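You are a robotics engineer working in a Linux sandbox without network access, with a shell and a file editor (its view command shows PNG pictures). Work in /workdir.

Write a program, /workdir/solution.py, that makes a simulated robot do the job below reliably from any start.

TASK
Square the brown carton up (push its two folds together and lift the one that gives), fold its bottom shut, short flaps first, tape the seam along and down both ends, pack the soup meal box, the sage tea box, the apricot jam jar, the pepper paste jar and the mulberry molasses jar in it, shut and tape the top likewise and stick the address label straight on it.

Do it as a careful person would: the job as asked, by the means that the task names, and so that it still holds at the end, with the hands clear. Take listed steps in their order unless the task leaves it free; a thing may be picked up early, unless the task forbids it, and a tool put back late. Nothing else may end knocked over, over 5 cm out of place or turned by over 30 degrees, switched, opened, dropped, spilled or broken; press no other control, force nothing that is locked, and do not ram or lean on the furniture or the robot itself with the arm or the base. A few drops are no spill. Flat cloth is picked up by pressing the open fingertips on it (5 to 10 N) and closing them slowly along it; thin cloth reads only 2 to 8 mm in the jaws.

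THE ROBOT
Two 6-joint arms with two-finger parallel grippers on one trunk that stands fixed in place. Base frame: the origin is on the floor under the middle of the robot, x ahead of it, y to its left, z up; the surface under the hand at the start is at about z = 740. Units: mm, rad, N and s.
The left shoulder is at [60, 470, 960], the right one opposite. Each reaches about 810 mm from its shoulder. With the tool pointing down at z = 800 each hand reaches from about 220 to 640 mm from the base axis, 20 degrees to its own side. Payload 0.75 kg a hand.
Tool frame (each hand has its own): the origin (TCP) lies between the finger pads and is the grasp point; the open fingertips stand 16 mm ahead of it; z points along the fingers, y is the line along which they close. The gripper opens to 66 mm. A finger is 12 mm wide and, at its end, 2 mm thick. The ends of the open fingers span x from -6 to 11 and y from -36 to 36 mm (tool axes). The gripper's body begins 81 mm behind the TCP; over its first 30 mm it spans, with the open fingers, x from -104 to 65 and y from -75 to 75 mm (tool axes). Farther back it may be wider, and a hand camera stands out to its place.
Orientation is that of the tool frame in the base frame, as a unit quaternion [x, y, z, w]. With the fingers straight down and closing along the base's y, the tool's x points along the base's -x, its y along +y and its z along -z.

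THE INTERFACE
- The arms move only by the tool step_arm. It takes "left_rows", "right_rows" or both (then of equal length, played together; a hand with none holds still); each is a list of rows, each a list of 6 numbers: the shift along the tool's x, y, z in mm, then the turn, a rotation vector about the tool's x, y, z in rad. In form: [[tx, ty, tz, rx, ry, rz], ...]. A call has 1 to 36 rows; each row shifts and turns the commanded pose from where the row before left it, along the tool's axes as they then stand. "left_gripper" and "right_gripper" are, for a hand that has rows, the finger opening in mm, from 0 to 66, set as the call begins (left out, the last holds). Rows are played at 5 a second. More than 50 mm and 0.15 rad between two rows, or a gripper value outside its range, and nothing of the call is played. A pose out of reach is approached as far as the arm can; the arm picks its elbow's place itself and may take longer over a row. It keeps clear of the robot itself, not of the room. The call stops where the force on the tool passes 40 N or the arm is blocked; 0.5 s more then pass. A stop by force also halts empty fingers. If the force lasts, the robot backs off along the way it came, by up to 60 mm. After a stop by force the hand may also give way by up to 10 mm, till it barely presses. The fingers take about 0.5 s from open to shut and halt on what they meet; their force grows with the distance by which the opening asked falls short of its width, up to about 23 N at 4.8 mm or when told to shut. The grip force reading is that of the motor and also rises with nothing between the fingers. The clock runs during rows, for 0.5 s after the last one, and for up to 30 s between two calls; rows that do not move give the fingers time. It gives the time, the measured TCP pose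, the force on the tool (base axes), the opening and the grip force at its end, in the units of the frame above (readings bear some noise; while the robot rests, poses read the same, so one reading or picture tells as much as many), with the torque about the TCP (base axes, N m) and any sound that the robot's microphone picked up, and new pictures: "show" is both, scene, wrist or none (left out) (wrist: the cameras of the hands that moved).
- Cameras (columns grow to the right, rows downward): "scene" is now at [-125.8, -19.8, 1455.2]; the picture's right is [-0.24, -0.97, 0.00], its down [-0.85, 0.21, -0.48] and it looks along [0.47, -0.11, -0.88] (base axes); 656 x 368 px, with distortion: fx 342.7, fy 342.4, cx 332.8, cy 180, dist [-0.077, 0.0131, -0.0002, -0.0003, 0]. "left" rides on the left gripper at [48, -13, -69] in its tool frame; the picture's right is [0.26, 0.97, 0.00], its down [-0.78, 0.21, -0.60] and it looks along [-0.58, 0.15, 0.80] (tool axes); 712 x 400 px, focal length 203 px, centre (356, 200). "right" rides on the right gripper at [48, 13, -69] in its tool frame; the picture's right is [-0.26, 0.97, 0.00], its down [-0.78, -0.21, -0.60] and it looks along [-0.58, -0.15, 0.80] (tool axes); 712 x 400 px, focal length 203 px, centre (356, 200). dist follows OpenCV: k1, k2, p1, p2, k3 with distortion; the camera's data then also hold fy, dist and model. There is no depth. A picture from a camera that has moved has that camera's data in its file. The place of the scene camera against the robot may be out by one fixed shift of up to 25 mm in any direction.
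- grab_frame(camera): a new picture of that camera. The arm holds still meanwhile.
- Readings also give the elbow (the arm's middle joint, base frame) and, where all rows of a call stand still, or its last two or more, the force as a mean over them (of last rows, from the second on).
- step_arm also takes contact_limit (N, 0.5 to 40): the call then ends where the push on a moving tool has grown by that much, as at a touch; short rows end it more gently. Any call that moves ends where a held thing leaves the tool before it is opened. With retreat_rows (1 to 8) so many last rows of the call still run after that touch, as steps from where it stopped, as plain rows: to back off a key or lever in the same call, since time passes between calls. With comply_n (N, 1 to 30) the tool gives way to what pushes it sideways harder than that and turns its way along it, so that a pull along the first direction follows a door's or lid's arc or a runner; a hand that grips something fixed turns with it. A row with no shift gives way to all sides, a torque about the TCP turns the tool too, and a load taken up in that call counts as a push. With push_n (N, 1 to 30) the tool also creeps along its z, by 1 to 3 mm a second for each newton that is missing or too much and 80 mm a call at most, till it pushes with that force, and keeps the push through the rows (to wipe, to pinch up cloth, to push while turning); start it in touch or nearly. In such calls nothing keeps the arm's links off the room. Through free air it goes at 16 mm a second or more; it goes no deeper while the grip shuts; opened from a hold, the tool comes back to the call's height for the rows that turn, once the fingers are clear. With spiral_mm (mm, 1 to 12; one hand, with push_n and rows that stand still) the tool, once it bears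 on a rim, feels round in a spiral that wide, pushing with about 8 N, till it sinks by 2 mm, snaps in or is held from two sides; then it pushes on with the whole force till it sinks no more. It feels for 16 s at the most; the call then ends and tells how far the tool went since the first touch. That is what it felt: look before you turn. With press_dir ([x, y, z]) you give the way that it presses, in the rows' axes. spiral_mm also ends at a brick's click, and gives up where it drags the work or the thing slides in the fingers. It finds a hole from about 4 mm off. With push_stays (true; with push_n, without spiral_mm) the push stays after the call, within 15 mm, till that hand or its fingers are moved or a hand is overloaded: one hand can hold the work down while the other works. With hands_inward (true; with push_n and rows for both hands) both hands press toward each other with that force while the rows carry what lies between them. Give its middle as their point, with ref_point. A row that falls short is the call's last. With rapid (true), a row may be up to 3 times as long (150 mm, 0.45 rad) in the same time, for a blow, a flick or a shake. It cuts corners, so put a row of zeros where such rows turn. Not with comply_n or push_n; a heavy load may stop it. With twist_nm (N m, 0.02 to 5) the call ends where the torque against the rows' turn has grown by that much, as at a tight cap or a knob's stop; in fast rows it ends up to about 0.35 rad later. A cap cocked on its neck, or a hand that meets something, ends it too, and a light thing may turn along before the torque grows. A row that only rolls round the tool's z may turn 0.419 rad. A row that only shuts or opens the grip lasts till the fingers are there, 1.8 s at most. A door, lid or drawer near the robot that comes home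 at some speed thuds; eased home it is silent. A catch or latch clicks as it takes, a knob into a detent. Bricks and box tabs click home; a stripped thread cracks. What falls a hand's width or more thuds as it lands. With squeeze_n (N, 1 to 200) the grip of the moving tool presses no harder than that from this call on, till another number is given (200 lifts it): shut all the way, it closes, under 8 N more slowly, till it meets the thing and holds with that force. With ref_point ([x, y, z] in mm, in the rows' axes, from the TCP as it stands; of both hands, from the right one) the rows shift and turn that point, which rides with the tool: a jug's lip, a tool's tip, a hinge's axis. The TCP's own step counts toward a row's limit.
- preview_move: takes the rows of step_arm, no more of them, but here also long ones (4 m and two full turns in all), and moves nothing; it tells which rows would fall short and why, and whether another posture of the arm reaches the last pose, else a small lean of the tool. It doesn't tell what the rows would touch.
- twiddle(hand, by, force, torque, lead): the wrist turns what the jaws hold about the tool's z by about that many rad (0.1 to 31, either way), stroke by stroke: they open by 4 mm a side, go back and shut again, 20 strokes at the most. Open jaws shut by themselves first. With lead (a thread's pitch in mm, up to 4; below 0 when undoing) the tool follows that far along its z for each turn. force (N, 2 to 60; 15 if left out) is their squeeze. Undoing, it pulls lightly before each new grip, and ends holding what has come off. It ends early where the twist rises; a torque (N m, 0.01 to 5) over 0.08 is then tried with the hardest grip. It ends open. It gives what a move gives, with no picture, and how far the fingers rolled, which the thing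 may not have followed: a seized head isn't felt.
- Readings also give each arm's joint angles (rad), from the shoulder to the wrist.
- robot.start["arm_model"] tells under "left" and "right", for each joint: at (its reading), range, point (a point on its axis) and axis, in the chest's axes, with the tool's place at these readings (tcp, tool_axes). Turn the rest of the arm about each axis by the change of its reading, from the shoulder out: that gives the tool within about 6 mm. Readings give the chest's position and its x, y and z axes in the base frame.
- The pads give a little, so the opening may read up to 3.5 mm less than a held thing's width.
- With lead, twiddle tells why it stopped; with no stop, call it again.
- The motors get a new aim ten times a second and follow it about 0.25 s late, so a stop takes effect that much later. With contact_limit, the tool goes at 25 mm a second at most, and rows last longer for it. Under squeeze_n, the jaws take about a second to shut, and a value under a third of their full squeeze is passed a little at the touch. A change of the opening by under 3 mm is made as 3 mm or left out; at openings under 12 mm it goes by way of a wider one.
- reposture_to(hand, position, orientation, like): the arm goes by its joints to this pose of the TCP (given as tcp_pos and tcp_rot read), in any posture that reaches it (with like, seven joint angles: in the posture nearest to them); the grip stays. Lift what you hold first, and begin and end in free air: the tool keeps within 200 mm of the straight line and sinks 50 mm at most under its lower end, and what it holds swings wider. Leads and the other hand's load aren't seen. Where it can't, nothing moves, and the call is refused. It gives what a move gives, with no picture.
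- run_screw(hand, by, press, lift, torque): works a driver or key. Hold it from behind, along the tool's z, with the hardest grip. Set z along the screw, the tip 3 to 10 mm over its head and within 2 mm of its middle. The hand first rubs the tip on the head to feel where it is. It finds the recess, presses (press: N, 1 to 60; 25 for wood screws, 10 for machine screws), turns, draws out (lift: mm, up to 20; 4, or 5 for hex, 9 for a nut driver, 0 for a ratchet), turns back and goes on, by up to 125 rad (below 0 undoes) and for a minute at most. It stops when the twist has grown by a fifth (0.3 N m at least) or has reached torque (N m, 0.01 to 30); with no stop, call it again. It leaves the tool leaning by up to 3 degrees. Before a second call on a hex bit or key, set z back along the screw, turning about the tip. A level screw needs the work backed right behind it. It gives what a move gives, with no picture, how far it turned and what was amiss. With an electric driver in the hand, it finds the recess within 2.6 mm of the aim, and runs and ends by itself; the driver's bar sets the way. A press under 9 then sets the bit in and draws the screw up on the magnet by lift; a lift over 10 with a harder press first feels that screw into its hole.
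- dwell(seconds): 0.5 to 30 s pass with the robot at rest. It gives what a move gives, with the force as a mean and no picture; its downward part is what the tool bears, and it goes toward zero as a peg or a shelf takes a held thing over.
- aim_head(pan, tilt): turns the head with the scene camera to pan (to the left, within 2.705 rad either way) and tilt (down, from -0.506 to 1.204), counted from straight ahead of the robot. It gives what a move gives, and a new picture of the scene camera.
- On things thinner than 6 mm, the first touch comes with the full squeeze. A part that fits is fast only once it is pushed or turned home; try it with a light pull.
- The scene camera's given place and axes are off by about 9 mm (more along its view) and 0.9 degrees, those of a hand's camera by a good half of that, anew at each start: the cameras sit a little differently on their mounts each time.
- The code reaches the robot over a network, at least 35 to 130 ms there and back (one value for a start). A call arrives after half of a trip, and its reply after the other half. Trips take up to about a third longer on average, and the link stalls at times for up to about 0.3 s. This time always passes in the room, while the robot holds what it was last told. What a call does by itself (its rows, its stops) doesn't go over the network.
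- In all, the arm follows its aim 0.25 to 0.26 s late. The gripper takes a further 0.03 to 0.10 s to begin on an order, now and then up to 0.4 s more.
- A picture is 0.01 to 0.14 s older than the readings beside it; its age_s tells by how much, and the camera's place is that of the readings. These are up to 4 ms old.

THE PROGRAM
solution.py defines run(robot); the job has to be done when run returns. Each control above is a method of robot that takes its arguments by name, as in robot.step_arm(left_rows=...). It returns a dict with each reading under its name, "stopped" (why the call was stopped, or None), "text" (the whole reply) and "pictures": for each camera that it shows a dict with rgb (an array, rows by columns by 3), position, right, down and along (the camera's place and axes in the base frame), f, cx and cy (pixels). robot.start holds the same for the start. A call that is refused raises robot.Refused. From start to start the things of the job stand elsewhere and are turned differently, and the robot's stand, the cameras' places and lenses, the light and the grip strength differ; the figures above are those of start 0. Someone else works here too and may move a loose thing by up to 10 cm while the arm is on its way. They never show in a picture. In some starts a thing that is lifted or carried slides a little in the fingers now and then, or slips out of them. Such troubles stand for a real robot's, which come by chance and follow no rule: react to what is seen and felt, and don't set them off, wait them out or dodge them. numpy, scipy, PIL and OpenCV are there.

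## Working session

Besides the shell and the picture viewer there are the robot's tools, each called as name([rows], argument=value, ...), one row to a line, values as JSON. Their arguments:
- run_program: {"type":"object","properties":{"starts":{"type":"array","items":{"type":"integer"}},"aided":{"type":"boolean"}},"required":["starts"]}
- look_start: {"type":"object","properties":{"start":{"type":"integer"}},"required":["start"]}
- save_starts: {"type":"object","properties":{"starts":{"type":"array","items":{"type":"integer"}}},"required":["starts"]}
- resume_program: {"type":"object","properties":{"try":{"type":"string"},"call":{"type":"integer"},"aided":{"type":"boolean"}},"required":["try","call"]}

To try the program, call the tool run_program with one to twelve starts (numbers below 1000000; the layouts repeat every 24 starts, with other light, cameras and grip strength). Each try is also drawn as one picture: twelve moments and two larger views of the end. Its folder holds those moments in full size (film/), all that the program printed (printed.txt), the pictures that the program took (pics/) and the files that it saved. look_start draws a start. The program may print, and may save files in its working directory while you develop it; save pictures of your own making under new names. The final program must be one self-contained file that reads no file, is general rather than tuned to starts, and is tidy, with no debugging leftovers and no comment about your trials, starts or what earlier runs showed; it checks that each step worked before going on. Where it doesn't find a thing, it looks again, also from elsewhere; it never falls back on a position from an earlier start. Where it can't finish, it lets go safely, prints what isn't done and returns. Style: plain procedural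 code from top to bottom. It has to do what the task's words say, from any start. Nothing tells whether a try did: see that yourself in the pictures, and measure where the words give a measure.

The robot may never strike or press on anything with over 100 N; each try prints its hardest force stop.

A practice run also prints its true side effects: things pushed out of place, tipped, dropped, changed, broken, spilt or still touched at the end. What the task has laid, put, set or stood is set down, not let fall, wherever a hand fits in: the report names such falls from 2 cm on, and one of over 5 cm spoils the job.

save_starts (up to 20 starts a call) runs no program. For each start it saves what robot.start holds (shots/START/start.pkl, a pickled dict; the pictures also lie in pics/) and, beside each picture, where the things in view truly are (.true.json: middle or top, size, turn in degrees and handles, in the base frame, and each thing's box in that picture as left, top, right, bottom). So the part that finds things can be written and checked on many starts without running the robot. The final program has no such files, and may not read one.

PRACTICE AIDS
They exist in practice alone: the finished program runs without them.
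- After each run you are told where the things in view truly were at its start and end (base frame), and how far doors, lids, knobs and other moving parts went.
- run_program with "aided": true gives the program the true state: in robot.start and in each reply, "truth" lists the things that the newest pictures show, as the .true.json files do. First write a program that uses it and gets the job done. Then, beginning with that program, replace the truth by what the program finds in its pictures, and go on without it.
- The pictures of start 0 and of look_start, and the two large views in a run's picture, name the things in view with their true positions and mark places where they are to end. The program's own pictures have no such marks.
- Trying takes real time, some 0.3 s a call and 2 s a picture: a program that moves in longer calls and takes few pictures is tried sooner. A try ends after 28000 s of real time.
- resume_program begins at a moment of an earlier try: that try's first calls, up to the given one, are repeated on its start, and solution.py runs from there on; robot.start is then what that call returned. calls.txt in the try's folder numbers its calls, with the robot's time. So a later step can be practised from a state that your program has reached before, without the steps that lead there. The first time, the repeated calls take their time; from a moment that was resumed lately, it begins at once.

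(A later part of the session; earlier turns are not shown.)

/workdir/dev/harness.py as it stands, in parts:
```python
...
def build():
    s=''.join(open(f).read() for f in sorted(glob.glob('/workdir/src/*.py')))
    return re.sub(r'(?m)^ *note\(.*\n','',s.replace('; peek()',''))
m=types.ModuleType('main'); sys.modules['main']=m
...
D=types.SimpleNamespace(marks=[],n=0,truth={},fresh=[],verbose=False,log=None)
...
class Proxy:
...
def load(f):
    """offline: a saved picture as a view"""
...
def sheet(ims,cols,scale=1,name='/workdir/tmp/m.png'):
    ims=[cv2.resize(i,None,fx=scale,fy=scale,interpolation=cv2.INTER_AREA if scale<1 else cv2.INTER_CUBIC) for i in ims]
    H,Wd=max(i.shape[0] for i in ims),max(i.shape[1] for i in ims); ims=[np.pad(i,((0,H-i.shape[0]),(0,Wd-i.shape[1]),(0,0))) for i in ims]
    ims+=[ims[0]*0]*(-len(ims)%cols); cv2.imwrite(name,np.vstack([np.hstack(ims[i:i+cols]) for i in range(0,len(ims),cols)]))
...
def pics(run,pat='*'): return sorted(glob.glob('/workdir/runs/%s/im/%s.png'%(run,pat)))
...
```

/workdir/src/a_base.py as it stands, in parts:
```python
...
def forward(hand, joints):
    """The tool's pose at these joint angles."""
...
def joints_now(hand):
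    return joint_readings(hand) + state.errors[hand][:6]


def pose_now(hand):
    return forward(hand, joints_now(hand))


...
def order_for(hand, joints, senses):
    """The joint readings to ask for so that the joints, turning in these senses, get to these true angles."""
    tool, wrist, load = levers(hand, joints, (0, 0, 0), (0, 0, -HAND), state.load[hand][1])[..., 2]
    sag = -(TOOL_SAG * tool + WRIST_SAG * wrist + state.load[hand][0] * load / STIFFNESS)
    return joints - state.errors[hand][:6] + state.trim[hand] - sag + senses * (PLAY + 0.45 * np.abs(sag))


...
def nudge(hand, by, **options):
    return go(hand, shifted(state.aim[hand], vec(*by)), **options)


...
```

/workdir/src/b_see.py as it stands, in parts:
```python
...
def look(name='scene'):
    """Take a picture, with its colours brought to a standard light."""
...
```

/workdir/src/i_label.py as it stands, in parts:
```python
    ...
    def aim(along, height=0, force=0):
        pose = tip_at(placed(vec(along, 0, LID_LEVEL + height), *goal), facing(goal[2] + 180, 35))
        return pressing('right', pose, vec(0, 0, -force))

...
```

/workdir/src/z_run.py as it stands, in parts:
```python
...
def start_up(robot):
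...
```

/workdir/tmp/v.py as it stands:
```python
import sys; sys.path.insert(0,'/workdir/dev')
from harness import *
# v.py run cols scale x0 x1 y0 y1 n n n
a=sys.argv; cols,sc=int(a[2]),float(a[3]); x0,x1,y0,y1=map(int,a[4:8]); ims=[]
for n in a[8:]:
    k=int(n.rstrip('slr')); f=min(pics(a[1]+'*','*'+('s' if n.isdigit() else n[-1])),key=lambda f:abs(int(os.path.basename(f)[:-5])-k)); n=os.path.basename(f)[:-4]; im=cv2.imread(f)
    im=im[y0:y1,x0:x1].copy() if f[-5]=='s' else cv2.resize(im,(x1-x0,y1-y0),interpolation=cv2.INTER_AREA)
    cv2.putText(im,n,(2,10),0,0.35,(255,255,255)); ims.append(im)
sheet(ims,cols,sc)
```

```bash
cd /workdir; cat > dev/lint.py <<'E'
import sys,ast,builtins,symtable,re; sys.path.insert(0,'/workdir/dev')
import harness
src=harness.build(); top=symtable.symtable(src,'s','exec'); g={s.get_name() for s in top.get_symbols() if s.is_assigned() or s.is_imported() or s.is_namespace()}
used=set()
def walk(t):
    for s in t.get_symbols():
        if s.is_referenced() and (s.is_global() or t is top):
            used.add(s.get_name())
            if s.get_name() not in g and not hasattr(builtins,s.get_name()): print('undefined',s.get_name(),'in',t.get_name())
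    for c in t.get_children(): walk(c)
walk(top); print('unused',sorted(g-used-{'run'}))
tree=ast.parse(src); sig={n.name:n.args for n in tree.body if isinstance(n,ast.FunctionDef)}
for n in ast.walk(tree):
    if isinstance(n,ast.Call) and isinstance(n.func,ast.Name) and n.func.id in sig and not any(isinstance(a,ast.Starred) for a in n.args):
        a=sig[n.func.id]; names=[x.arg for x in a.args]; k=[x.arg for x in n.keywords]
        if (len(n.args)>len(names) and not a.vararg) or len(n.args)+len([x for x in k if x in names or x is None])<len(names)-len(a.defaults) or (not a.kwarg and any(x and x not in names+[y.arg for y in a.kwonlyargs] for x in k)): print('call?',n.lineno,ast.unparse(n)[:90])
setn=set(re.findall(r'state\.(\w+)',src)); st={n.attr for n in ast.walk(tree) if isinstance(n,ast.Attribute) and isinstance(n.ctx,ast.Store)}
print('state never set',setn-st,'| long lines',sum(len(l)>130 for l in src.split('\n')),'| size',len(src),'lines',src.count('\n'))
E
python3 dev/lint.py; cat src/f_close.py; sed -n '/^def lay_label/,/^def /p' src/i_label.py; sed -n '/^def slide_carton/,$p' src/e_erect.py; ./lg 164_start56 stand_bottom_up | cut -c1-170
```

```text
undefined push_carton in lay_label
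unused []
state never set set() | long lines 4 | size 95815 lines 2063


# ---------------------------------------------------------------- folding the flaps

NEAR, LEFT, FAR, RIGHT = range(4)
SPREAD, FOLDED = vec(-55, -55, -55, -55), vec(52, 88, 52, 88)


def flap_aim(hand, rim, side, angle, radius, axes, off=6, force=0, shift=(0, 0, 0), tip=TIP):
    """A hand's aim with a fingertip off a flap's outer face, this far from the hinge, pushing inward."""
    frame, outward, up = rot_z(state.carton[2]), rot_z(180 - 90 * side)[:, 0], vec(0, 0, 1)
    hinge = rim * up + (112 * outward - 3.5 * up if side in (LEFT, RIGHT) else 77 * outward)
    normal = cos(angle) * outward + sin(angle) * up
    point = hinge + radius * (cos(angle) * up - sin(angle) * outward) + off * normal + shift
    return pressing(hand, tip_at(placed(point, *state.carton), frame @ axes, tip), -force * frame @ normal, tip)


def spread_flaps():
    """Bend the top flaps outward, pair by pair, to make room for the hand."""
    _, angles = locate_carton(TOP_RIM, loose=10)
    for sides, last, force in (({'left': LEFT, 'right': RIGHT}, -102, 3), ({'left': NEAR, 'right': FAR}, -90, 6)):
        def aim(hand, angle, push=0, height=0):
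            return raised(flap_aim(hand, TOP_RIM, sides[hand], angle, 56, facing(-90 * SIDE[hand], 28), -4, -push), height)

        def both(*stages, **options):
            move({hand: [aim(hand, *stage) for stage in stages] for hand in SIDE}, **options)

        first = max(angles[side] for side in sides.values()) + 20
        for hand in SIDE:
            travel(hand, shifted(aim(hand, first, 0, 80), vec(0, 45 * SIDE[hand], 0)))
            set_grip(hand, 0)
        both((first, 0, 50), (first,), step=15); peek()
        both((first - 15,), *((angle, force) for angle in np.linspace(first - 30, last, 8)), step=9); peek()
        both((-70,), (-45,), (-20,), (0, 0, 70), step=15)
    park('left', 'right')
    locate_carton(TOP_RIM, SPREAD, loose=10)


def short_aim(hand, rim, angle, off=6, force=0, x=-48, roll=0, width=66):
    """A hand's aim with one finger on the short flap at its end; as it rolls, the other comes over the near flap."""
    s, radius = SIDE[hand], np.interp(angle, (-50, 0, 50, 95), (60, 66, 66, 36)) + 0.3 * max(0, off - 8)
    return flap_aim(hand, rim, LEFT if hand == 'left' else RIGHT, angle, radius, facing(-90 * s, 60 + roll / 12, -s * roll),
                    off, force, (x, 0, 0), (0, s * width / 2, 16))


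def fold_short_flaps(rim, angles):
    """Fold the short flaps with one finger each, and with the other fingers the near flap, which pins them."""
    def both(*stages, **options):
        if move({hand: [short_aim(hand, rim, first[hand] + part * (95 - first[hand]), *rest) for part, *rest in stages]
                 for hand in SIDE}, **options):
            raise Trouble('the short flaps do not go down')

    first = {'left': angles[LEFT], 'right': angles[RIGHT]}
    for hand in SIDE:
        travel(hand, raised(short_aim(hand, rim, first[hand], 45), 40))
        set_grip(hand, 66)
    both((0, 45), (0, 8), *((part, 6, min(5, 7 * part)) for part in np.linspace(0.1, 1, 10)), step=9); peek()
    both(*((1, 5, 4, x, roll, 50) for x, roll in ((-47, 15), (-46, 45), (-43, 70), (-40, 90))), grip=50); peek()
    for x, width in ((-36, 36), (-34, 26)):
        both((1, 5, 4, x, 90, width), grip=width, step=3, wait=2); peek()


def leave_short_flap(hand, rim):
    go(hand, short_aim(hand, rim, 95, 7, 0, -34, 90, 40), grip=40, step=5, wait=2)
    go(hand, [shifted(state.aim[hand], vec(0, SIDE[hand] * out, up)) for out, up in ((50, 6), (100, 90))], step=12)


def long_aim(hand, rim, angle, off=6, force=0):
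    """The left hand's aim on the near flap, or the right hand's on the far one."""
    side = NEAR if hand == 'left' else FAR
    radius = np.interp(angle, (30, 90), (60, 48)) + 0.6 * max(0, off - 8)
    askew = np.interp(angle, (-50, 0), (-61, -50)) - np.interp(state.carton[0], (345, 410), (0, 18)) * (side == FAR)
    return flap_aim(hand, rim, side, angle, radius, facing(90 * side + askew, 48), off, force, (0, 40 * (side == NEAR), 0))


def bend_long_flaps(rim, angles, last, force):
    """Push long flaps inward from these angles, given as {hand: angle}."""
    for hand, first in angles.items():
        travel(hand, raised(long_aim(hand, rim, first, 35), 50))
        set_grip(hand, 0)
    move({hand: [long_aim(hand, rim, first, off) for off in (35, 8)] for hand, first in angles.items()}, step=12)
    if move({hand: [long_aim(hand, rim, angle, 6, min(force, 6)) for angle in np.linspace(first, last, 10)[1:]]
             + [long_aim(hand, rim, last, 6, force)] for hand, first in angles.items()}, step=9):
        raise Trouble('the long flaps do not go down')


def leave_long_flaps(rim, angle):
    """Let the long flaps spring back by easing off from this angle."""
    move({hand: [long_aim(hand, rim, angle - less, off) for less, off in ((20, 6), (40, 8), (55, 25))] for hand in SIDE}, step=12)
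    move({hand: raised(state.aim[hand], 50) for hand in SIDE})
    park('left', 'right')


def fold_shut(rim):
    """Fold the short flaps and then the long ones, which spring back half way."""
    angles = OPEN
    if rim == TOP_RIM:
        _, angles = locate_carton(rim, SPREAD, loose=10)
        bend_long_flaps(rim, {'left': angles[NEAR], 'right': angles[FAR]}, 7, 2)
        leave_long_flaps(rim, 7)
        angles = angles * (0, 1, 0, 1) - (14, 0, 20, 0)
    _, angles = locate_carton(rim, angles, loose=6)
    fold_short_flaps(rim, angles)
    leave_short_flap('right', rim); peek()
    bend_long_flaps(rim, {'right': angles[FAR]}, 91, 14); peek()
    leave_short_flap('left', rim); peek()
    bend_long_flaps(rim, {'left': 30 + angles[NEAR]}, 91, 6); peek()
    call('dwell', seconds=30)
    leave_long_flaps(rim, 90)
    locate_carton(rim, FOLDED)
def lay_label(askew):
    """Hold the label over its place, line it up by the right hand's camera and lower it; tells if it was in hand."""
    def model(figures):
        x, y, yaw, height, twist = figures
        return [(view, placed(HANGING @ rot_x(twist).T + vec(-43, 0, LID_LEVEL + height), x, y, yaw), PAPER)]

    short = next((by for by in range(0, 120, 20) if reachable(
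        'left', [label_grip(label_goal() + vec(8, by - 8, -3), LID_LEVEL + 6, askew, 8)], room=0.03)), 120)
    if short:
        park('left')
        push_carton('right', state.carton[1] + short + 15, SHUT)
    goal = aim = label_goal()
    travel('left', label_grip(aim, LID_LEVEL + 120, askew))
    above = vec(*goal[:2], LID_LEVEL + 45)
    travel('right', looking('right', above + vec(0, -50, 190), above, vec(0, -1, 0)))
    set_grip('right', 66)
    for _ in range(4):
        go('left', label_grip(aim, LID_LEVEL + 72, askew), step=6)
        settle('left')
        view = look('right')
        seen, share = max((fit(model, (*goal + vec(0, 0, turn), 76, -0.26 * askew), (15, 15, 10, 4, 4), (18, 9, 4, 3))
                           for turn in (0, -15, 15)), key=lambda result: result[1])
        note('hanging', seen[:3] - goal, seen[3:], share)
        if share < 0.4:
            return False
        aim = aim - (seen[:3] - goal)
        if (np.abs(seen[:3] - goal) < (4, 6, 2)).all():
            break
    go('left', [label_grip(aim, LID_LEVEL + height, askew, dip) for height, dip in ((54, 0), (40, 0), (25, 3), (15, 6), (6, 8))],
       step=3)
    return True


def press_label():
def slide_carton(hands, rim, y, flaps):
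    """Slide the standing carton straight onto its line at y: one hand pushes an end wall, or two hold both."""
    start, goal = state.carton, vec(state.carton_line if len(hands) > 1 else state.carton[0], y, 0)

    def aim(hand, part, off=0, force=0):
        s, place = SIDE[hand], start + part * (goal - start)
        pose = tip_at(placed(vec(0, s * (113 + off), rim - 46), *place), facing(place[2] - 90 * s, 70))
        return pressing(hand, pose, rot_z(place[2]) @ vec(0, -s * force, 0))

    for hand in hands:
        travel(hand, raised(aim(hand, 0, 95), 40))
        set_grip(hand, 66)
    move({hand: [aim(hand, 0, 60), aim(hand, 0, 10)] for hand in hands}, step=15)
    move({hand: [aim(hand, part, 0, 8 if len(hands) > 1 else 2) for part in np.linspace(0, 1, 6)] for hand in hands}, step=8)
    move({hand: [aim(hand, 1, 60), raised(aim(hand, 1, 95), 40)] for hand in hands}, step=15)
    state.carton = goal
    note_carton(rim + 40, 70)
    park(*hands)
    locate_carton(rim, flaps, loose=10)
== stand_bottom_up: call 178 => C[274, -192, 866] y-90 t90 bB-2
 share 0.82
 carton [352. -193. 1.] skew 0 [1. 2. -2. -1.] cerr [1.9 -0.8 1.2]
#184 both l[265 -105 919] F[2 -8 4] w66 r[270 -283 922] F[1 2 6] w66 lag [-3 -4 9] [0 3 2] => C[271, -193, 866] y-90 t90 bB-2 fT3 lB109 rB103
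#186 both l[311 -113 946] F[-3 5 6] w49 r[313 -274 946] F[-4 0 5] w49 lag [1 -3 13] [1 1 5] => C[272, -193, 866] y-90 t90 bB-2 fB42 fT2 lB89 rB89
#188 both l[311 -111 939] F[1 -4 7] w35 r[316 -275 940] F[-5 2 8] w35 lag [-2 -3 13] [1 4 6] => C[276, -193, 866] y-89 t90 bB-2 fB50 lB89 rB86
#190 both l[312 -109 936] F[0 2 1] w26 r[318 -275 938] F[-1 -3 2] w24 STOP 4 (left hand): the held thing left the tool; the comman
#191 both l[312 -109 934] F[1 -4 10] w25 r[317 -275 937] F[-1 1 10] w24 lag [-4 -4 12] [-1 5 7] lag [-4 -4 12] [-1 5 7] => C[276, -193, 867] y-90 t90 bB-2 fB59 lB90 rB87
#193 leave_short_flap r[318 -273 942] F[-1 0 -3] w40 lag [-2 3 0]
#194 leave_short_flap r[318 -377 1030] F[0 0 -5] w41 lag [-1 -1 -2] => C[277, -298, 950] y-91 t92 bB-2 fB45 lB88 rB84
#199 bend_long_flaps r[475 -229 1020] F[15 -9 18] w21 lag [29 -28 32]
#200 bend_long_flaps r[458 -237 1015] F[-6 -2 0] w20 STOP 7 (right hand): the arm was blocked; the commanded pose lag [0 0 0]
FAILED fold_shut Trouble('the long flaps do not go down') [('fold_shut', 105), ('bend_long_flaps', 84)]
== failed: call 200 => C[461, -166, 926] y-36 t38 bB-4 fB64 lB89 lT3
get_ready 3 calibrate 48 survey 49 clear_goods 127 square_up 166 stand_bottom_up 178 failed 200
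```

View /workdir/runs/164_start56/film.png

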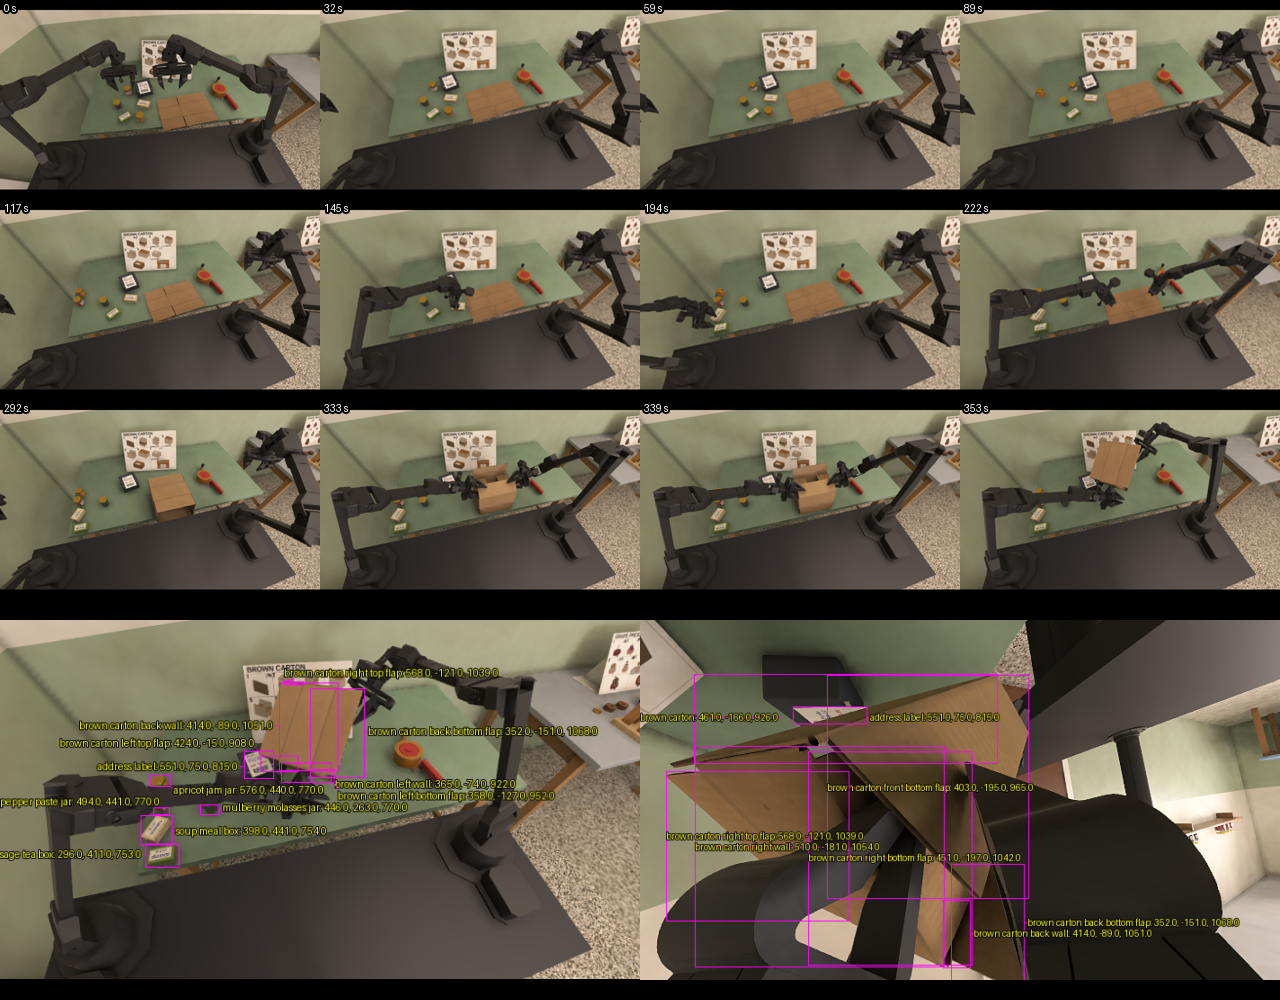

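```bash
cd /workdir; python3 - <<'E'
import sys; sys.path.insert(0,'/workdir/dev')
from harness import *
ims=[]
for r,ns in (('164_start56',(189,192,195)),('164_start58',(179,182,185))):
    for n in ns:
        f=min(pics(r,'*s'),key=lambda f:abs(int(os.path.basename(f)[:-5])-n)); ims.append(cv2.imread(f)[140:250,300:440])
sheet(ims,3,3)
E
for r in 164_start5{4,5,7,8,9} 153_start{33,48,49,51,52,53}; do ./lg $r | grep -B1 -A1 "leave_short_flap r" | grep "both\|leave" | sed -n '1,3p' | sed 's/.* r\[/r[/; s/lag \[[^]]*\] \[[^]]*\] lag/lag/' | tr '\n' '|' | cut -c1-260; echo; done
```

```text
r[318 -277 936] F[-4 3 8] w28 lag [-7 -6 14] [0 4 6] => C[281, -194, 866] y-89 t90 bB-3 fB55 lB89 rB88|r[321 -276 943] F[0 0 -5] w40 lag [0 1 1]|r[320 -377 1033] F[1 0 -3] w40 lag [-1 0 1] => C[282, -193, 866] y-88 t90 bB-3 fB54 fT-1 lB88 rB86|

r[311 -274 936] F[1 1 9] w24 lag [-3 -6 12] [-1 5 6] => C[275, -189, 867] y-89 t90 bB-3 fB55 lB89 rB86|r[313 -272 942] F[-2 -1 -3] w40 lag [-1 2 0]|r[315 -374 1031] F[-1 1 -4] w40 lag [0 1 -1] => C[276, -189, 866] y-89 t90 bB-3 fB54 lB89 rB85|

r[318 -290 935] F[-1 4 10] w26 lag [-5 -5 13] [-1 4 5] lag [-5 -5 13] [-1 4 5] => C[276, -208, 866] y-90 t90 bB-3 fB60 lB89 rB|r[319 -287 942] F[0 0 -7] w40 lag [-2 3 0]|r[320 -388 1032] F[-1 1 -4] w40 lag [-1 2 0] => C[276, -208, 866] y-90 t90 bB-3 fB60 lB89 

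r[311 -277 937] F[2 0 13] w27 lag [-4 -5 13] [0 4 7] => C[278, -196, 866] y-89 t90 bB-2 fB56 lB89 rB88|r[313 -275 943] F[3 2 -5] w40 lag [0 2 1]|r[311 -376 1031] F[0 1 -3] w40 lag [-2 1 -1] => C[279, -196, 866] y-89 t90 bB-2 fB55 fT-1 lB88 rB87|

r[310 -276 936] F[-1 0 7] w24 lag [-5 -5 13] [-1 4 6] => C[274, -193, 867] y-90 t90 bB-2 fB59 lB89 rB87|r[311 -274 942] F[0 0 -4] w40 lag [-1 2 0]|r[313 -376 1031] F[0 1 -4] w40 lag [1 1 -1] => C[274, -193, 866] y-90 t90 bB-2 fB58 lB89 rB86|

r[316 -281 936] F[-1 3 8] w23 lag [-5 -5 11] [-1 5 6] => C[274, -200, 867] y-90 t90 bB-2 fB61 lB89 rB87|r[319 -279 943] F[-3 0 -3] w40 lag [0 3 1]|r[319 -382 1032] F[1 1 -4] w40 lag [0 0 0] => C[276, -200, 866] y-90 t90 bB-2 fB59 lB89 rB87|

r[313 -276 935] F[0 5 10] w27 lag [-7 -7 12] [-1 4 5] lag [-7 -7 12] [-1 4 5] => C[274, -196, 866] y-90 t90 bB-3 fB57 lB89 rB8|r[314 -275 942] F[0 2 -7] w40 lag [-1 1 0]|r[315 -376 1032] F[0 0 -4] w40 lag [-1 0 0] => C[274, -196, 866] y-89 t90 bB-3 fB57 lB89 r

r[311 -275 936] F[1 3 12] w25 lag [-3 -5 14] [0 4 6] => C[273, -190, 866] y-90 t90 bB-3 fB61 lB89 rB87|r[313 -273 943] F[-1 1 -2] w39 lag [-1 2 1]|r[313 -374 1031] F[1 2 -4] w40 lag [-1 1 -1] => C[274, -190, 866] y-89 t90 bB-3 fB60 lB89 rB87|

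r[311 -275 935] F[-5 2 11] w27 lag [-4 -4 8] [-1 5 5] => C[285, -196, 866] y-90 t90 bB-2 fB53 fT-2 lB89 rB89|r[314 -274 942] F[1 0 -4] w40 lag [0 2 0]|r[313 -376 1032] F[0 1 -4] w40 lag [-1 0 0] => C[287, -197, 866] y-90 t90 bB-2 fB49 lB89 rB86|

r[316 -285 934] F[4 -1 7] w24 lag [-8 -5 12] [1 3 4] => C[276, -202, 867] y-87 t90 bB-1 fB57 lB90 rB89|r[318 -283 941] F[3 -1 -8] w40 lag [2 1 -1]|r[317 -383 1031] F[0 0 -4] w40 lag [0 2 -1] => C[274, -204, 866] y-86 t90 bB-1 fB57 lB90 rB86|

r[313 -275 936] F[-6 2 13] w28 lag [-4 -5 12] [0 5 6] => C[280, -194, 866] y-90 t90 bB-2 fB53 fT-2 lB89 rB87|r[315 -274 943] F[0 1 -4] w40 lag [0 2 1]|r[315 -374 1031] F[0 1 -4] w40 lag [0 2 -1] => C[280, -194, 866] y-90 t90 bB-2 fB52 fT-2 lB89 rB85|
```

View /workdir/tmp/m.png

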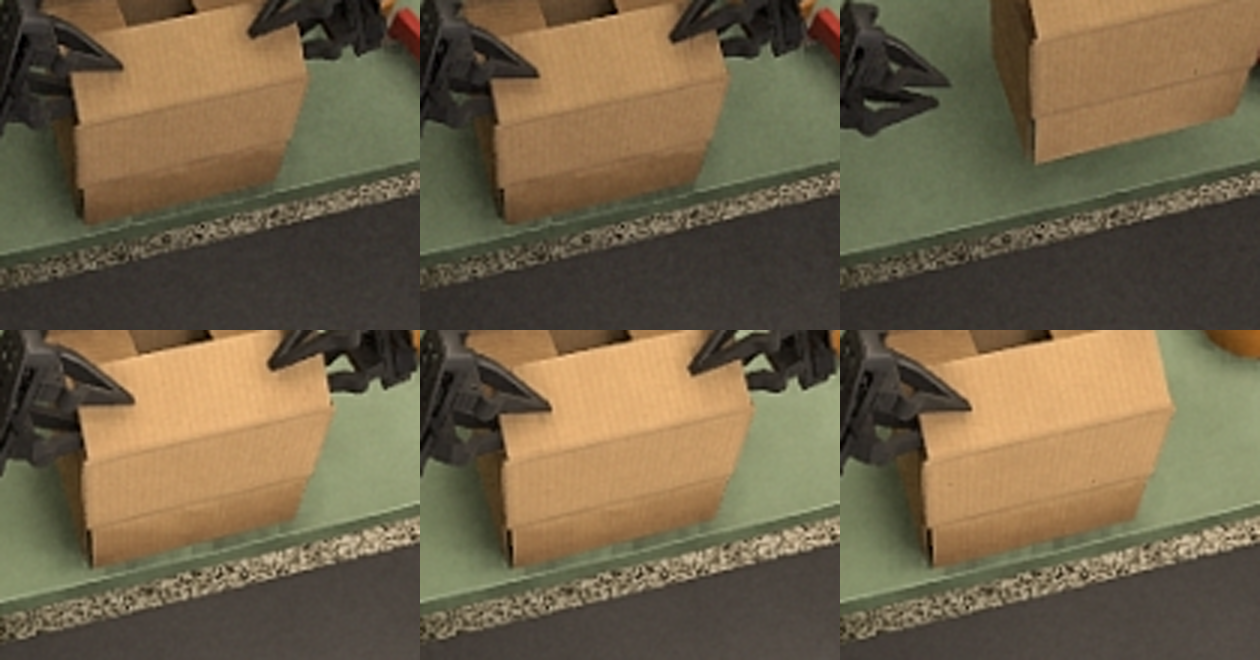

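```bash
cd /workdir; sed -i "s/push_carton('right', state.carton\[1\] + short + 15, SHUT)/slide_carton(['right'], TOP_RIM, state.carton[1] + short + 15, SHUT)/" src/i_label.py
cat >> dev/harness.py <<'E'
def adopt(robot,f,n):
    """begin from a moment with no checkpoint, with the state of checkpoint f"""
    os.makedirs('im',exist_ok=True); os.makedirs('st',exist_ok=True); D.log=open('log.txt','w',buffering=1)
    m.start_up(Proxy(robot)); s=pickle.load(open(f,'rb')); vars(state).update(s['state']); D.n=n; D.truth=s['truth']
    for h in SIDE: state.aim[h]=pose_now(h); state.order[h]=forward(h,order_for(h,joints_now(h),0))
E
cat > solution.py <<'E'
import sys; sys.path.insert(0,'/workdir/dev')
from harness import *
def run(robot):
    adopt(robot,'/workdir/runs/164_start56/st/0200.pkl',193); D.verbose=True
    look('right'); look('left')
    for k in range(5):
        nudge('right',(0,-10,1.2),step=12); look(); look('right')
E
```

```text
(no output)
```

resume_program(try="164_start56", call=193, aided=true)

```text
start 56: the program ran to its end; ended at 355 s after 24 calls; force stops 0; side effects: pc carton left bottom is still touched; pc carton front bottom is still touched; picture: runs/165_start56/film.png
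truly, at the start (base frame, mm): brown carton middle [360.0, -129.0, 742.0], turned -84.0 degrees; soup meal box middle [443.0, 84.0, 754.0], turned -20.0 degrees; brown carton inside top [316.0, -134.0, 818.0], turned -84.0 degrees; sage tea box middle [349.0, 209.0, 753.0], turned -149.0 degrees; apricot jam jar middle [327.0, 105.0, 770.0], turned 175.0 degrees; pepper paste jar middle [574.0, 201.0, 770.0], turned -75.0 degrees; mulberry molasses jar middle [446.0, 263.0, 770.0], turned 148.0 degrees; address label middle [551.0, 75.0, 815.0], turned -78.0 degrees; brown carton left bottom flap middle [272.0, -103.0, 748.0], turned to 0.0 degrees (shut 90.0, open 0.0); brown carton left wall middle [357.0, -94.0, 748.0], turned to 2.0 degrees (shut 90.0, open 0.0); brown carton front bottom flap middle [272.0, -138.0, 742.0], turned to 0.0 degrees (shut 90.0, open 0.0); brown carton left top flap middle [442.0, -86.0, 748.0], turned to 0.0 degrees (shut 90.0, open 0.0); brown carton front top flap middle [449.0, -121.0, 742.0], turned to 0.0 degrees (shut 90.0, open 0.0); label feeder middle [576.0, 80.0, 777.0], turned -78.0 degrees; brown carton back bottom flap middle [287.0, -287.0, 751.0], turned to 0.0 degrees (shut 90.0, open 0.0); brown carton back wall middle [375.0, -279.0, 751.0], turned to 178.0 degrees (shut 90.0, open 0.0)
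truly, at the end (base frame, mm): brown carton middle [275.0, -193.0, 866.0], turned -89.0 degrees; soup meal box middle [401.0, 63.0, 754.0], turned -26.0 degrees; brown carton inside top [352.0, -192.0, 911.0], turned -89.0 degrees; sage tea box middle [297.0, 412.0, 753.0], turned 0.0 degrees; apricot jam jar middle [576.0, 440.0, 770.0], turned 146.0 degrees; pepper paste jar middle [494.0, 440.0, 770.0], turned -1.0 degrees; mulberry molasses jar middle [446.0, 263.0, 770.0], turned 148.0 degrees; address label middle [551.0, 75.0, 815.0], turned -78.0 degrees; brown carton left bottom flap middle [350.0, -120.0, 913.0], turned to 89.6 degrees (shut 90.0, open 0.0); brown carton right bottom flap middle [354.0, -268.0, 915.0], turned to 86.7 degrees (shut 90.0, open 0.0); brown carton left wall middle [350.0, -82.0, 866.0], turned to 88.4 degrees (shut 90.0, open 0.0); brown carton front bottom flap middle [308.0, -193.0, 937.0], turned to 58.7 degrees (shut 90.0, open 0.0); brown carton right wall middle [354.0, -306.0, 866.0], turned to 88.4 degrees (shut 90.0, open 0.0); brown carton back bottom flap middle [431.0, -195.0, 955.0], turned to -3.1 degrees (shut 90.0, open 0.0); brown carton left top flap middle [350.0, -82.0, 781.0], turned to -0.0 degrees (shut 90.0, open 0.0); brown carton back wall middle [429.0, -195.0, 866.0], turned to 91.6 degrees (shut 90.0, open 0.0)
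truly, parts that move: brown carton left bottom flap turns from 90 (shut) to 0 (open) degrees: 0 at the start, 0 to 109.4 on the way, 89.6 at the end; brown carton left wall turns from 90 (shut) to 0 (open) degrees: 2 at the start, 2 to 135.1 on the way, 88.4 at the end; brown carton front bottom flap turns from 90 (shut) to 0 (open) degrees: 0 at the start, 0 to 60.4 on the way, 58.7 at the end; brown carton left top flap turns from 90 (shut) to 0 (open) degrees: 0 at the start, 0 to 0 on the way, -0 at the end; brown carton front top flap turns from 90 (shut) to 0 (open) degrees: 0 at the start, -0.5 to 2.8 on the way, -0.5 at the end; brown carton back bottom flap turns from 90 (shut) to 0 (open) degrees: 0 at the start, -17.2 to 0 on the way, -3.1 at the end; brown carton back wall turns from 90 (shut) to 0 (open) degrees: 178 at the start, 45 to 178 on the way, 91.6 at the end; brown carton back top flap turns from 90 (shut) to 0 (open) degrees: 0 at the start, 0 to 2.8 on the way, 2.5 at the end
#195 look C[275, -193, 866] y-89 t90 bB-3 bW91 fB58 lB89 lW88 rB88 rW88
#197 look C[275, -193, 866] y-89 t90 bB-3 bW91 fB58 lB89 lW88 rB88 rW88
#198 nudge r[ 319 -285  945] F[ 3  0 -3] w40
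#199 look C[275, -193, 866] y-89 t90 bB-3 bW91 fB58 lB89 lW88 rB86 rW88
#201 look C[275, -193, 866] y-89 t90 bB-3 bW91 fB58 lB89 lW88 rB86 rW88
#202 nudge r[ 319 -294  946] F[ 2  1 -3] w40
#203 look C[275, -193, 866] y-89 t90 bB-3 bW91 fB58 lB89 lW88 rB86 rW88
#205 look C[275, -193, 866] y-89 t90 bB-3 bW91 fB58 lB89 lW88 rB86 rW88
#206 nudge r[ 319 -304  949] F[ 0  1 -3] w40
#207 look C[275, -193, 866] y-89 t90 bB-3 bW91 fB58 lB89 lW88 rB86 rW88
#209 look C[275, -193, 866] y-89 t90 bB-3 bW91 fB58 lB89 lW88 rB86 rW88
#210 nudge r[ 321 -314  950] F[-1  1 -2] w40
#211 look C[275, -193, 866] y-89 t90 bB-3 bW91 fB58 lB89 lW88 rB86 rW88
#213 look C[275, -193, 866] y-89 t90 bB-3 bW91 fB58 lB89 lW88 rB86 rW88
#214 nudge r[ 321 -324  952] F[-2  1 -1] w40
#215 look C[275, -193, 866] y-89 t90 bB-3 bW91 fB58 lB89 lW88 rB86 rW88
#217 look C[275, -193, 866] y-89 t90 bB-3 bW91 fB58 lB89 lW88 rB86 rW88
```

```bash
cd /workdir; python3 tmp/v.py 165 2 1 0 712 0 400 195r 197l; sed -n '/^#190/,/^#199/p' runs/164_start56/log.txt | cut -c1-220
```

```text
#190 fold_short_flaps.both l[ 312 -109  936] F[0 2 1] w26 r[ 318 -275  938] F[-1 -3  2] w24 STOP stopped in row 4 (left hand): the held thing left the tool; the comman
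#191 fold_short_flaps.both l[ 312 -109  934] F[ 1 -4 10] w25 r[ 317 -275  937] F[-1  1 10] w24
      lag [-4 -4 12] [-1  5  7]
      lag [-4 -4 12] [-1  5  7]
#192 fold_short_flaps.look C[276, -193, 867] y-90 t90 bB-2 bW90 fB59 lB90 lW89 rB87
#193 fold_shut.leave_short_flap r[ 318 -273  942] F[-1  0 -3] w40
      lag [-2  3  0]
#194 fold_shut.leave_short_flap r[ 318 -377 1030] F[ 0  0 -5] w41
      lag [-1 -1 -2]
#195 fold_shut.look C[277, -298, 950] y-91 t92 bB-2 bW92 fB45 lB88 lW87 rB84
#196 travel.swing r[ 405 -320 1111] F[-6  0 -3] w41
#197 travel.swing r[ 488 -224 1059] F[ -6 -10   3] w40
#198 bend_long_flaps.set_grip r[ 491 -221 1058] F[-4 -6  1] w22
      lag [ 18 -22   5]
#199 fold_shut.bend_long_flaps r[ 475 -229 1020] F[15 -9 18] w21
```

```bash
cd /workdir && ls src dev && wc -l src/*.py && python3 dev/lint.py && cat src/f_close.py
```

```text
dev:
__pycache__
dry.py
edge.py
harness.py
job.py
kin.py
lay.py
lint.py
mot.py
shots.py
survey0.py
vis.py

src:
a_base.py
b_see.py
c_survey.py
d_carton.py
d_goods.py
e_erect.py
f_close.py
g_gun.py
g_tape.py
h_pack.py
i_label.py
z_run.py
  397 src/a_base.py
  229 src/b_see.py
  215 src/c_survey.py
   58 src/d_carton.py
  251 src/d_goods.py
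  185 src/e_erect.py
  110 src/f_close.py
  238 src/g_gun.py
  142 src/g_tape.py
   53 src/h_pack.py
  129 src/i_label.py
   65 src/z_run.py
 2072 total
unused []
state never set set() | long lines 4 | size 95827 lines 2063


# ---------------------------------------------------------------- folding the flaps

NEAR, LEFT, FAR, RIGHT = range(4)
SPREAD, FOLDED = vec(-55, -55, -55, -55), vec(52, 88, 52, 88)


def flap_aim(hand, rim, side, angle, radius, axes, off=6, force=0, shift=(0, 0, 0), tip=TIP):
    """A hand's aim with a fingertip off a flap's outer face, this far from the hinge, pushing inward."""
    frame, outward, up = rot_z(state.carton[2]), rot_z(180 - 90 * side)[:, 0], vec(0, 0, 1)
    hinge = rim * up + (112 * outward - 3.5 * up if side in (LEFT, RIGHT) else 77 * outward)
    normal = cos(angle) * outward + sin(angle) * up
    point = hinge + radius * (cos(angle) * up - sin(angle) * outward) + off * normal + shift
    return pressing(hand, tip_at(placed(point, *state.carton), frame @ axes, tip), -force * frame @ normal, tip)


def spread_flaps():
    """Bend the top flaps outward, pair by pair, to make room for the hand."""
    _, angles = locate_carton(TOP_RIM, loose=10)
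    for sides, last, force in (({'left': LEFT, 'right': RIGHT}, -102, 3), ({'left': NEAR, 'right': FAR}, -90, 6)):
        def aim(hand, angle, push=0, height=0):
            return raised(flap_aim(hand, TOP_RIM, sides[hand], angle, 56, facing(-90 * SIDE[hand], 28), -4, -push), height)

        def both(*stages, **options):
            move({hand: [aim(hand, *stage) for stage in stages] for hand in SIDE}, **options)

        first = max(angles[side] for side in sides.values()) + 20
        for hand in SIDE:
            travel(hand, shifted(aim(hand, first, 0, 80), vec(0, 45 * SIDE[hand], 0)))
            set_grip(hand, 0)
        both((first, 0, 50), (first,), step=15); peek()
        both((first - 15,), *((angle, force) for angle in np.linspace(first - 30, last, 8)), step=9); peek()
        both((-70,), (-45,), (-20,), (0, 0, 70), step=15)
    park('left', 'right')
    locate_carton(TOP_RIM, SPREAD, loose=10)


def short_aim(hand, rim, angle, off=6, force=0, x=-48, roll=0, width=66):
    """A hand's aim with one finger on the short flap at its end; as it rolls, the other comes over the near flap."""
    s, radius = SIDE[hand], np.interp(angle, (-50, 0, 50, 95), (60, 66, 66, 36)) + 0.3 * max(0, off - 8)
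    return flap_aim(hand, rim, LEFT if hand == 'left' else RIGHT, angle, radius, facing(-90 * s, 60 + roll / 12, -s * roll),
                    off, force, (x, 0, 0), (0, s * width / 2, 16))


def fold_short_flaps(rim, angles):
    """Fold the short flaps with one finger each, and with the other fingers the near flap, which pins them."""
    def both(*stages, **options):
        if move({hand: [short_aim(hand, rim, first[hand] + part * (95 - first[hand]), *rest) for part, *rest in stages]
                 for hand in SIDE}, **options):
            raise Trouble('the short flaps do not go down')

    first = {'left': angles[LEFT], 'right': angles[RIGHT]}
    for hand in SIDE:
        travel(hand, raised(short_aim(hand, rim, first[hand], 45), 40))
        set_grip(hand, 66)
    both((0, 45), (0, 8), *((part, 6, min(5, 7 * part)) for part in np.linspace(0.1, 1, 10)), step=9); peek()
    both(*((1, 5, 4, x, roll, 50) for x, roll in ((-47, 15), (-46, 45), (-43, 70), (-40, 90))), grip=50); peek()
    for x, width in ((-36, 36), (-34, 26)):
        both((1, 5, 4, x, 90, width), grip=width, step=3, wait=2); peek()


def leave_short_flap(hand, rim):
    go(hand, short_aim(hand, rim, 95, 7, 0, -34, 90, 40), grip=40, step=5, wait=2)
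    go(hand, [shifted(state.aim[hand], vec(0, SIDE[hand] * out, up)) for out, up in ((50, 6), (100, 90))], step=12)


def long_aim(hand, rim, angle, off=6, force=0):
    """The left hand's aim on the near flap, or the right hand's on the far one."""
    side = NEAR if hand == 'left' else FAR
    radius = np.interp(angle, (30, 90), (60, 48)) + 0.6 * max(0, off - 8)
    askew = np.interp(angle, (-50, 0), (-61, -50)) - np.interp(state.carton[0], (345, 410), (0, 18)) * (side == FAR)
    return flap_aim(hand, rim, side, angle, radius, facing(90 * side + askew, 48), off, force, (0, 40 * (side == NEAR), 0))


def bend_long_flaps(rim, angles, last, force):
    """Push long flaps inward from these angles, given as {hand: angle}."""
    for hand, first in angles.items():
        travel(hand, raised(long_aim(hand, rim, first, 35), 50))
        set_grip(hand, 0)
    move({hand: [long_aim(hand, rim, first, off) for off in (35, 8)] for hand, first in angles.items()}, step=12)
    if move({hand: [long_aim(hand, rim, angle, 6, min(force, 6)) for angle in np.linspace(first, last, 10)[1:]]
             + [long_aim(hand, rim, last, 6, force)] for hand, first in angles.items()}, step=9):
        raise Trouble('the long flaps do not go down')


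def leave_long_flaps(rim, angle):
    """Let the long flaps spring back by easing off from this angle."""
    move({hand: [long_aim(hand, rim, angle - less, off) for less, off in ((20, 6), (40, 8), (55, 25))] for hand in SIDE}, step=12)
    move({hand: raised(state.aim[hand], 50) for hand in SIDE})
    park('left', 'right')


def fold_shut(rim):
    """Fold the short flaps and then the long ones, which spring back half way."""
    angles = OPEN
    if rim == TOP_RIM:
        _, angles = locate_carton(rim, SPREAD, loose=10)
        bend_long_flaps(rim, {'left': angles[NEAR], 'right': angles[FAR]}, 7, 2)
        leave_long_flaps(rim, 7)
        angles = angles * (0, 1, 0, 1) - (14, 0, 20, 0)
    _, angles = locate_carton(rim, angles, loose=6)
    fold_short_flaps(rim, angles)
    leave_short_flap('right', rim); peek()
    bend_long_flaps(rim, {'right': angles[FAR]}, 91, 14); peek()
    leave_short_flap('left', rim); peek()
    bend_long_flaps(rim, {'left': 30 + angles[NEAR]}, 91, 6); peek()
    call('dwell', seconds=30)
    leave_long_flaps(rim, 90)
    locate_carton(rim, FOLDED)
```

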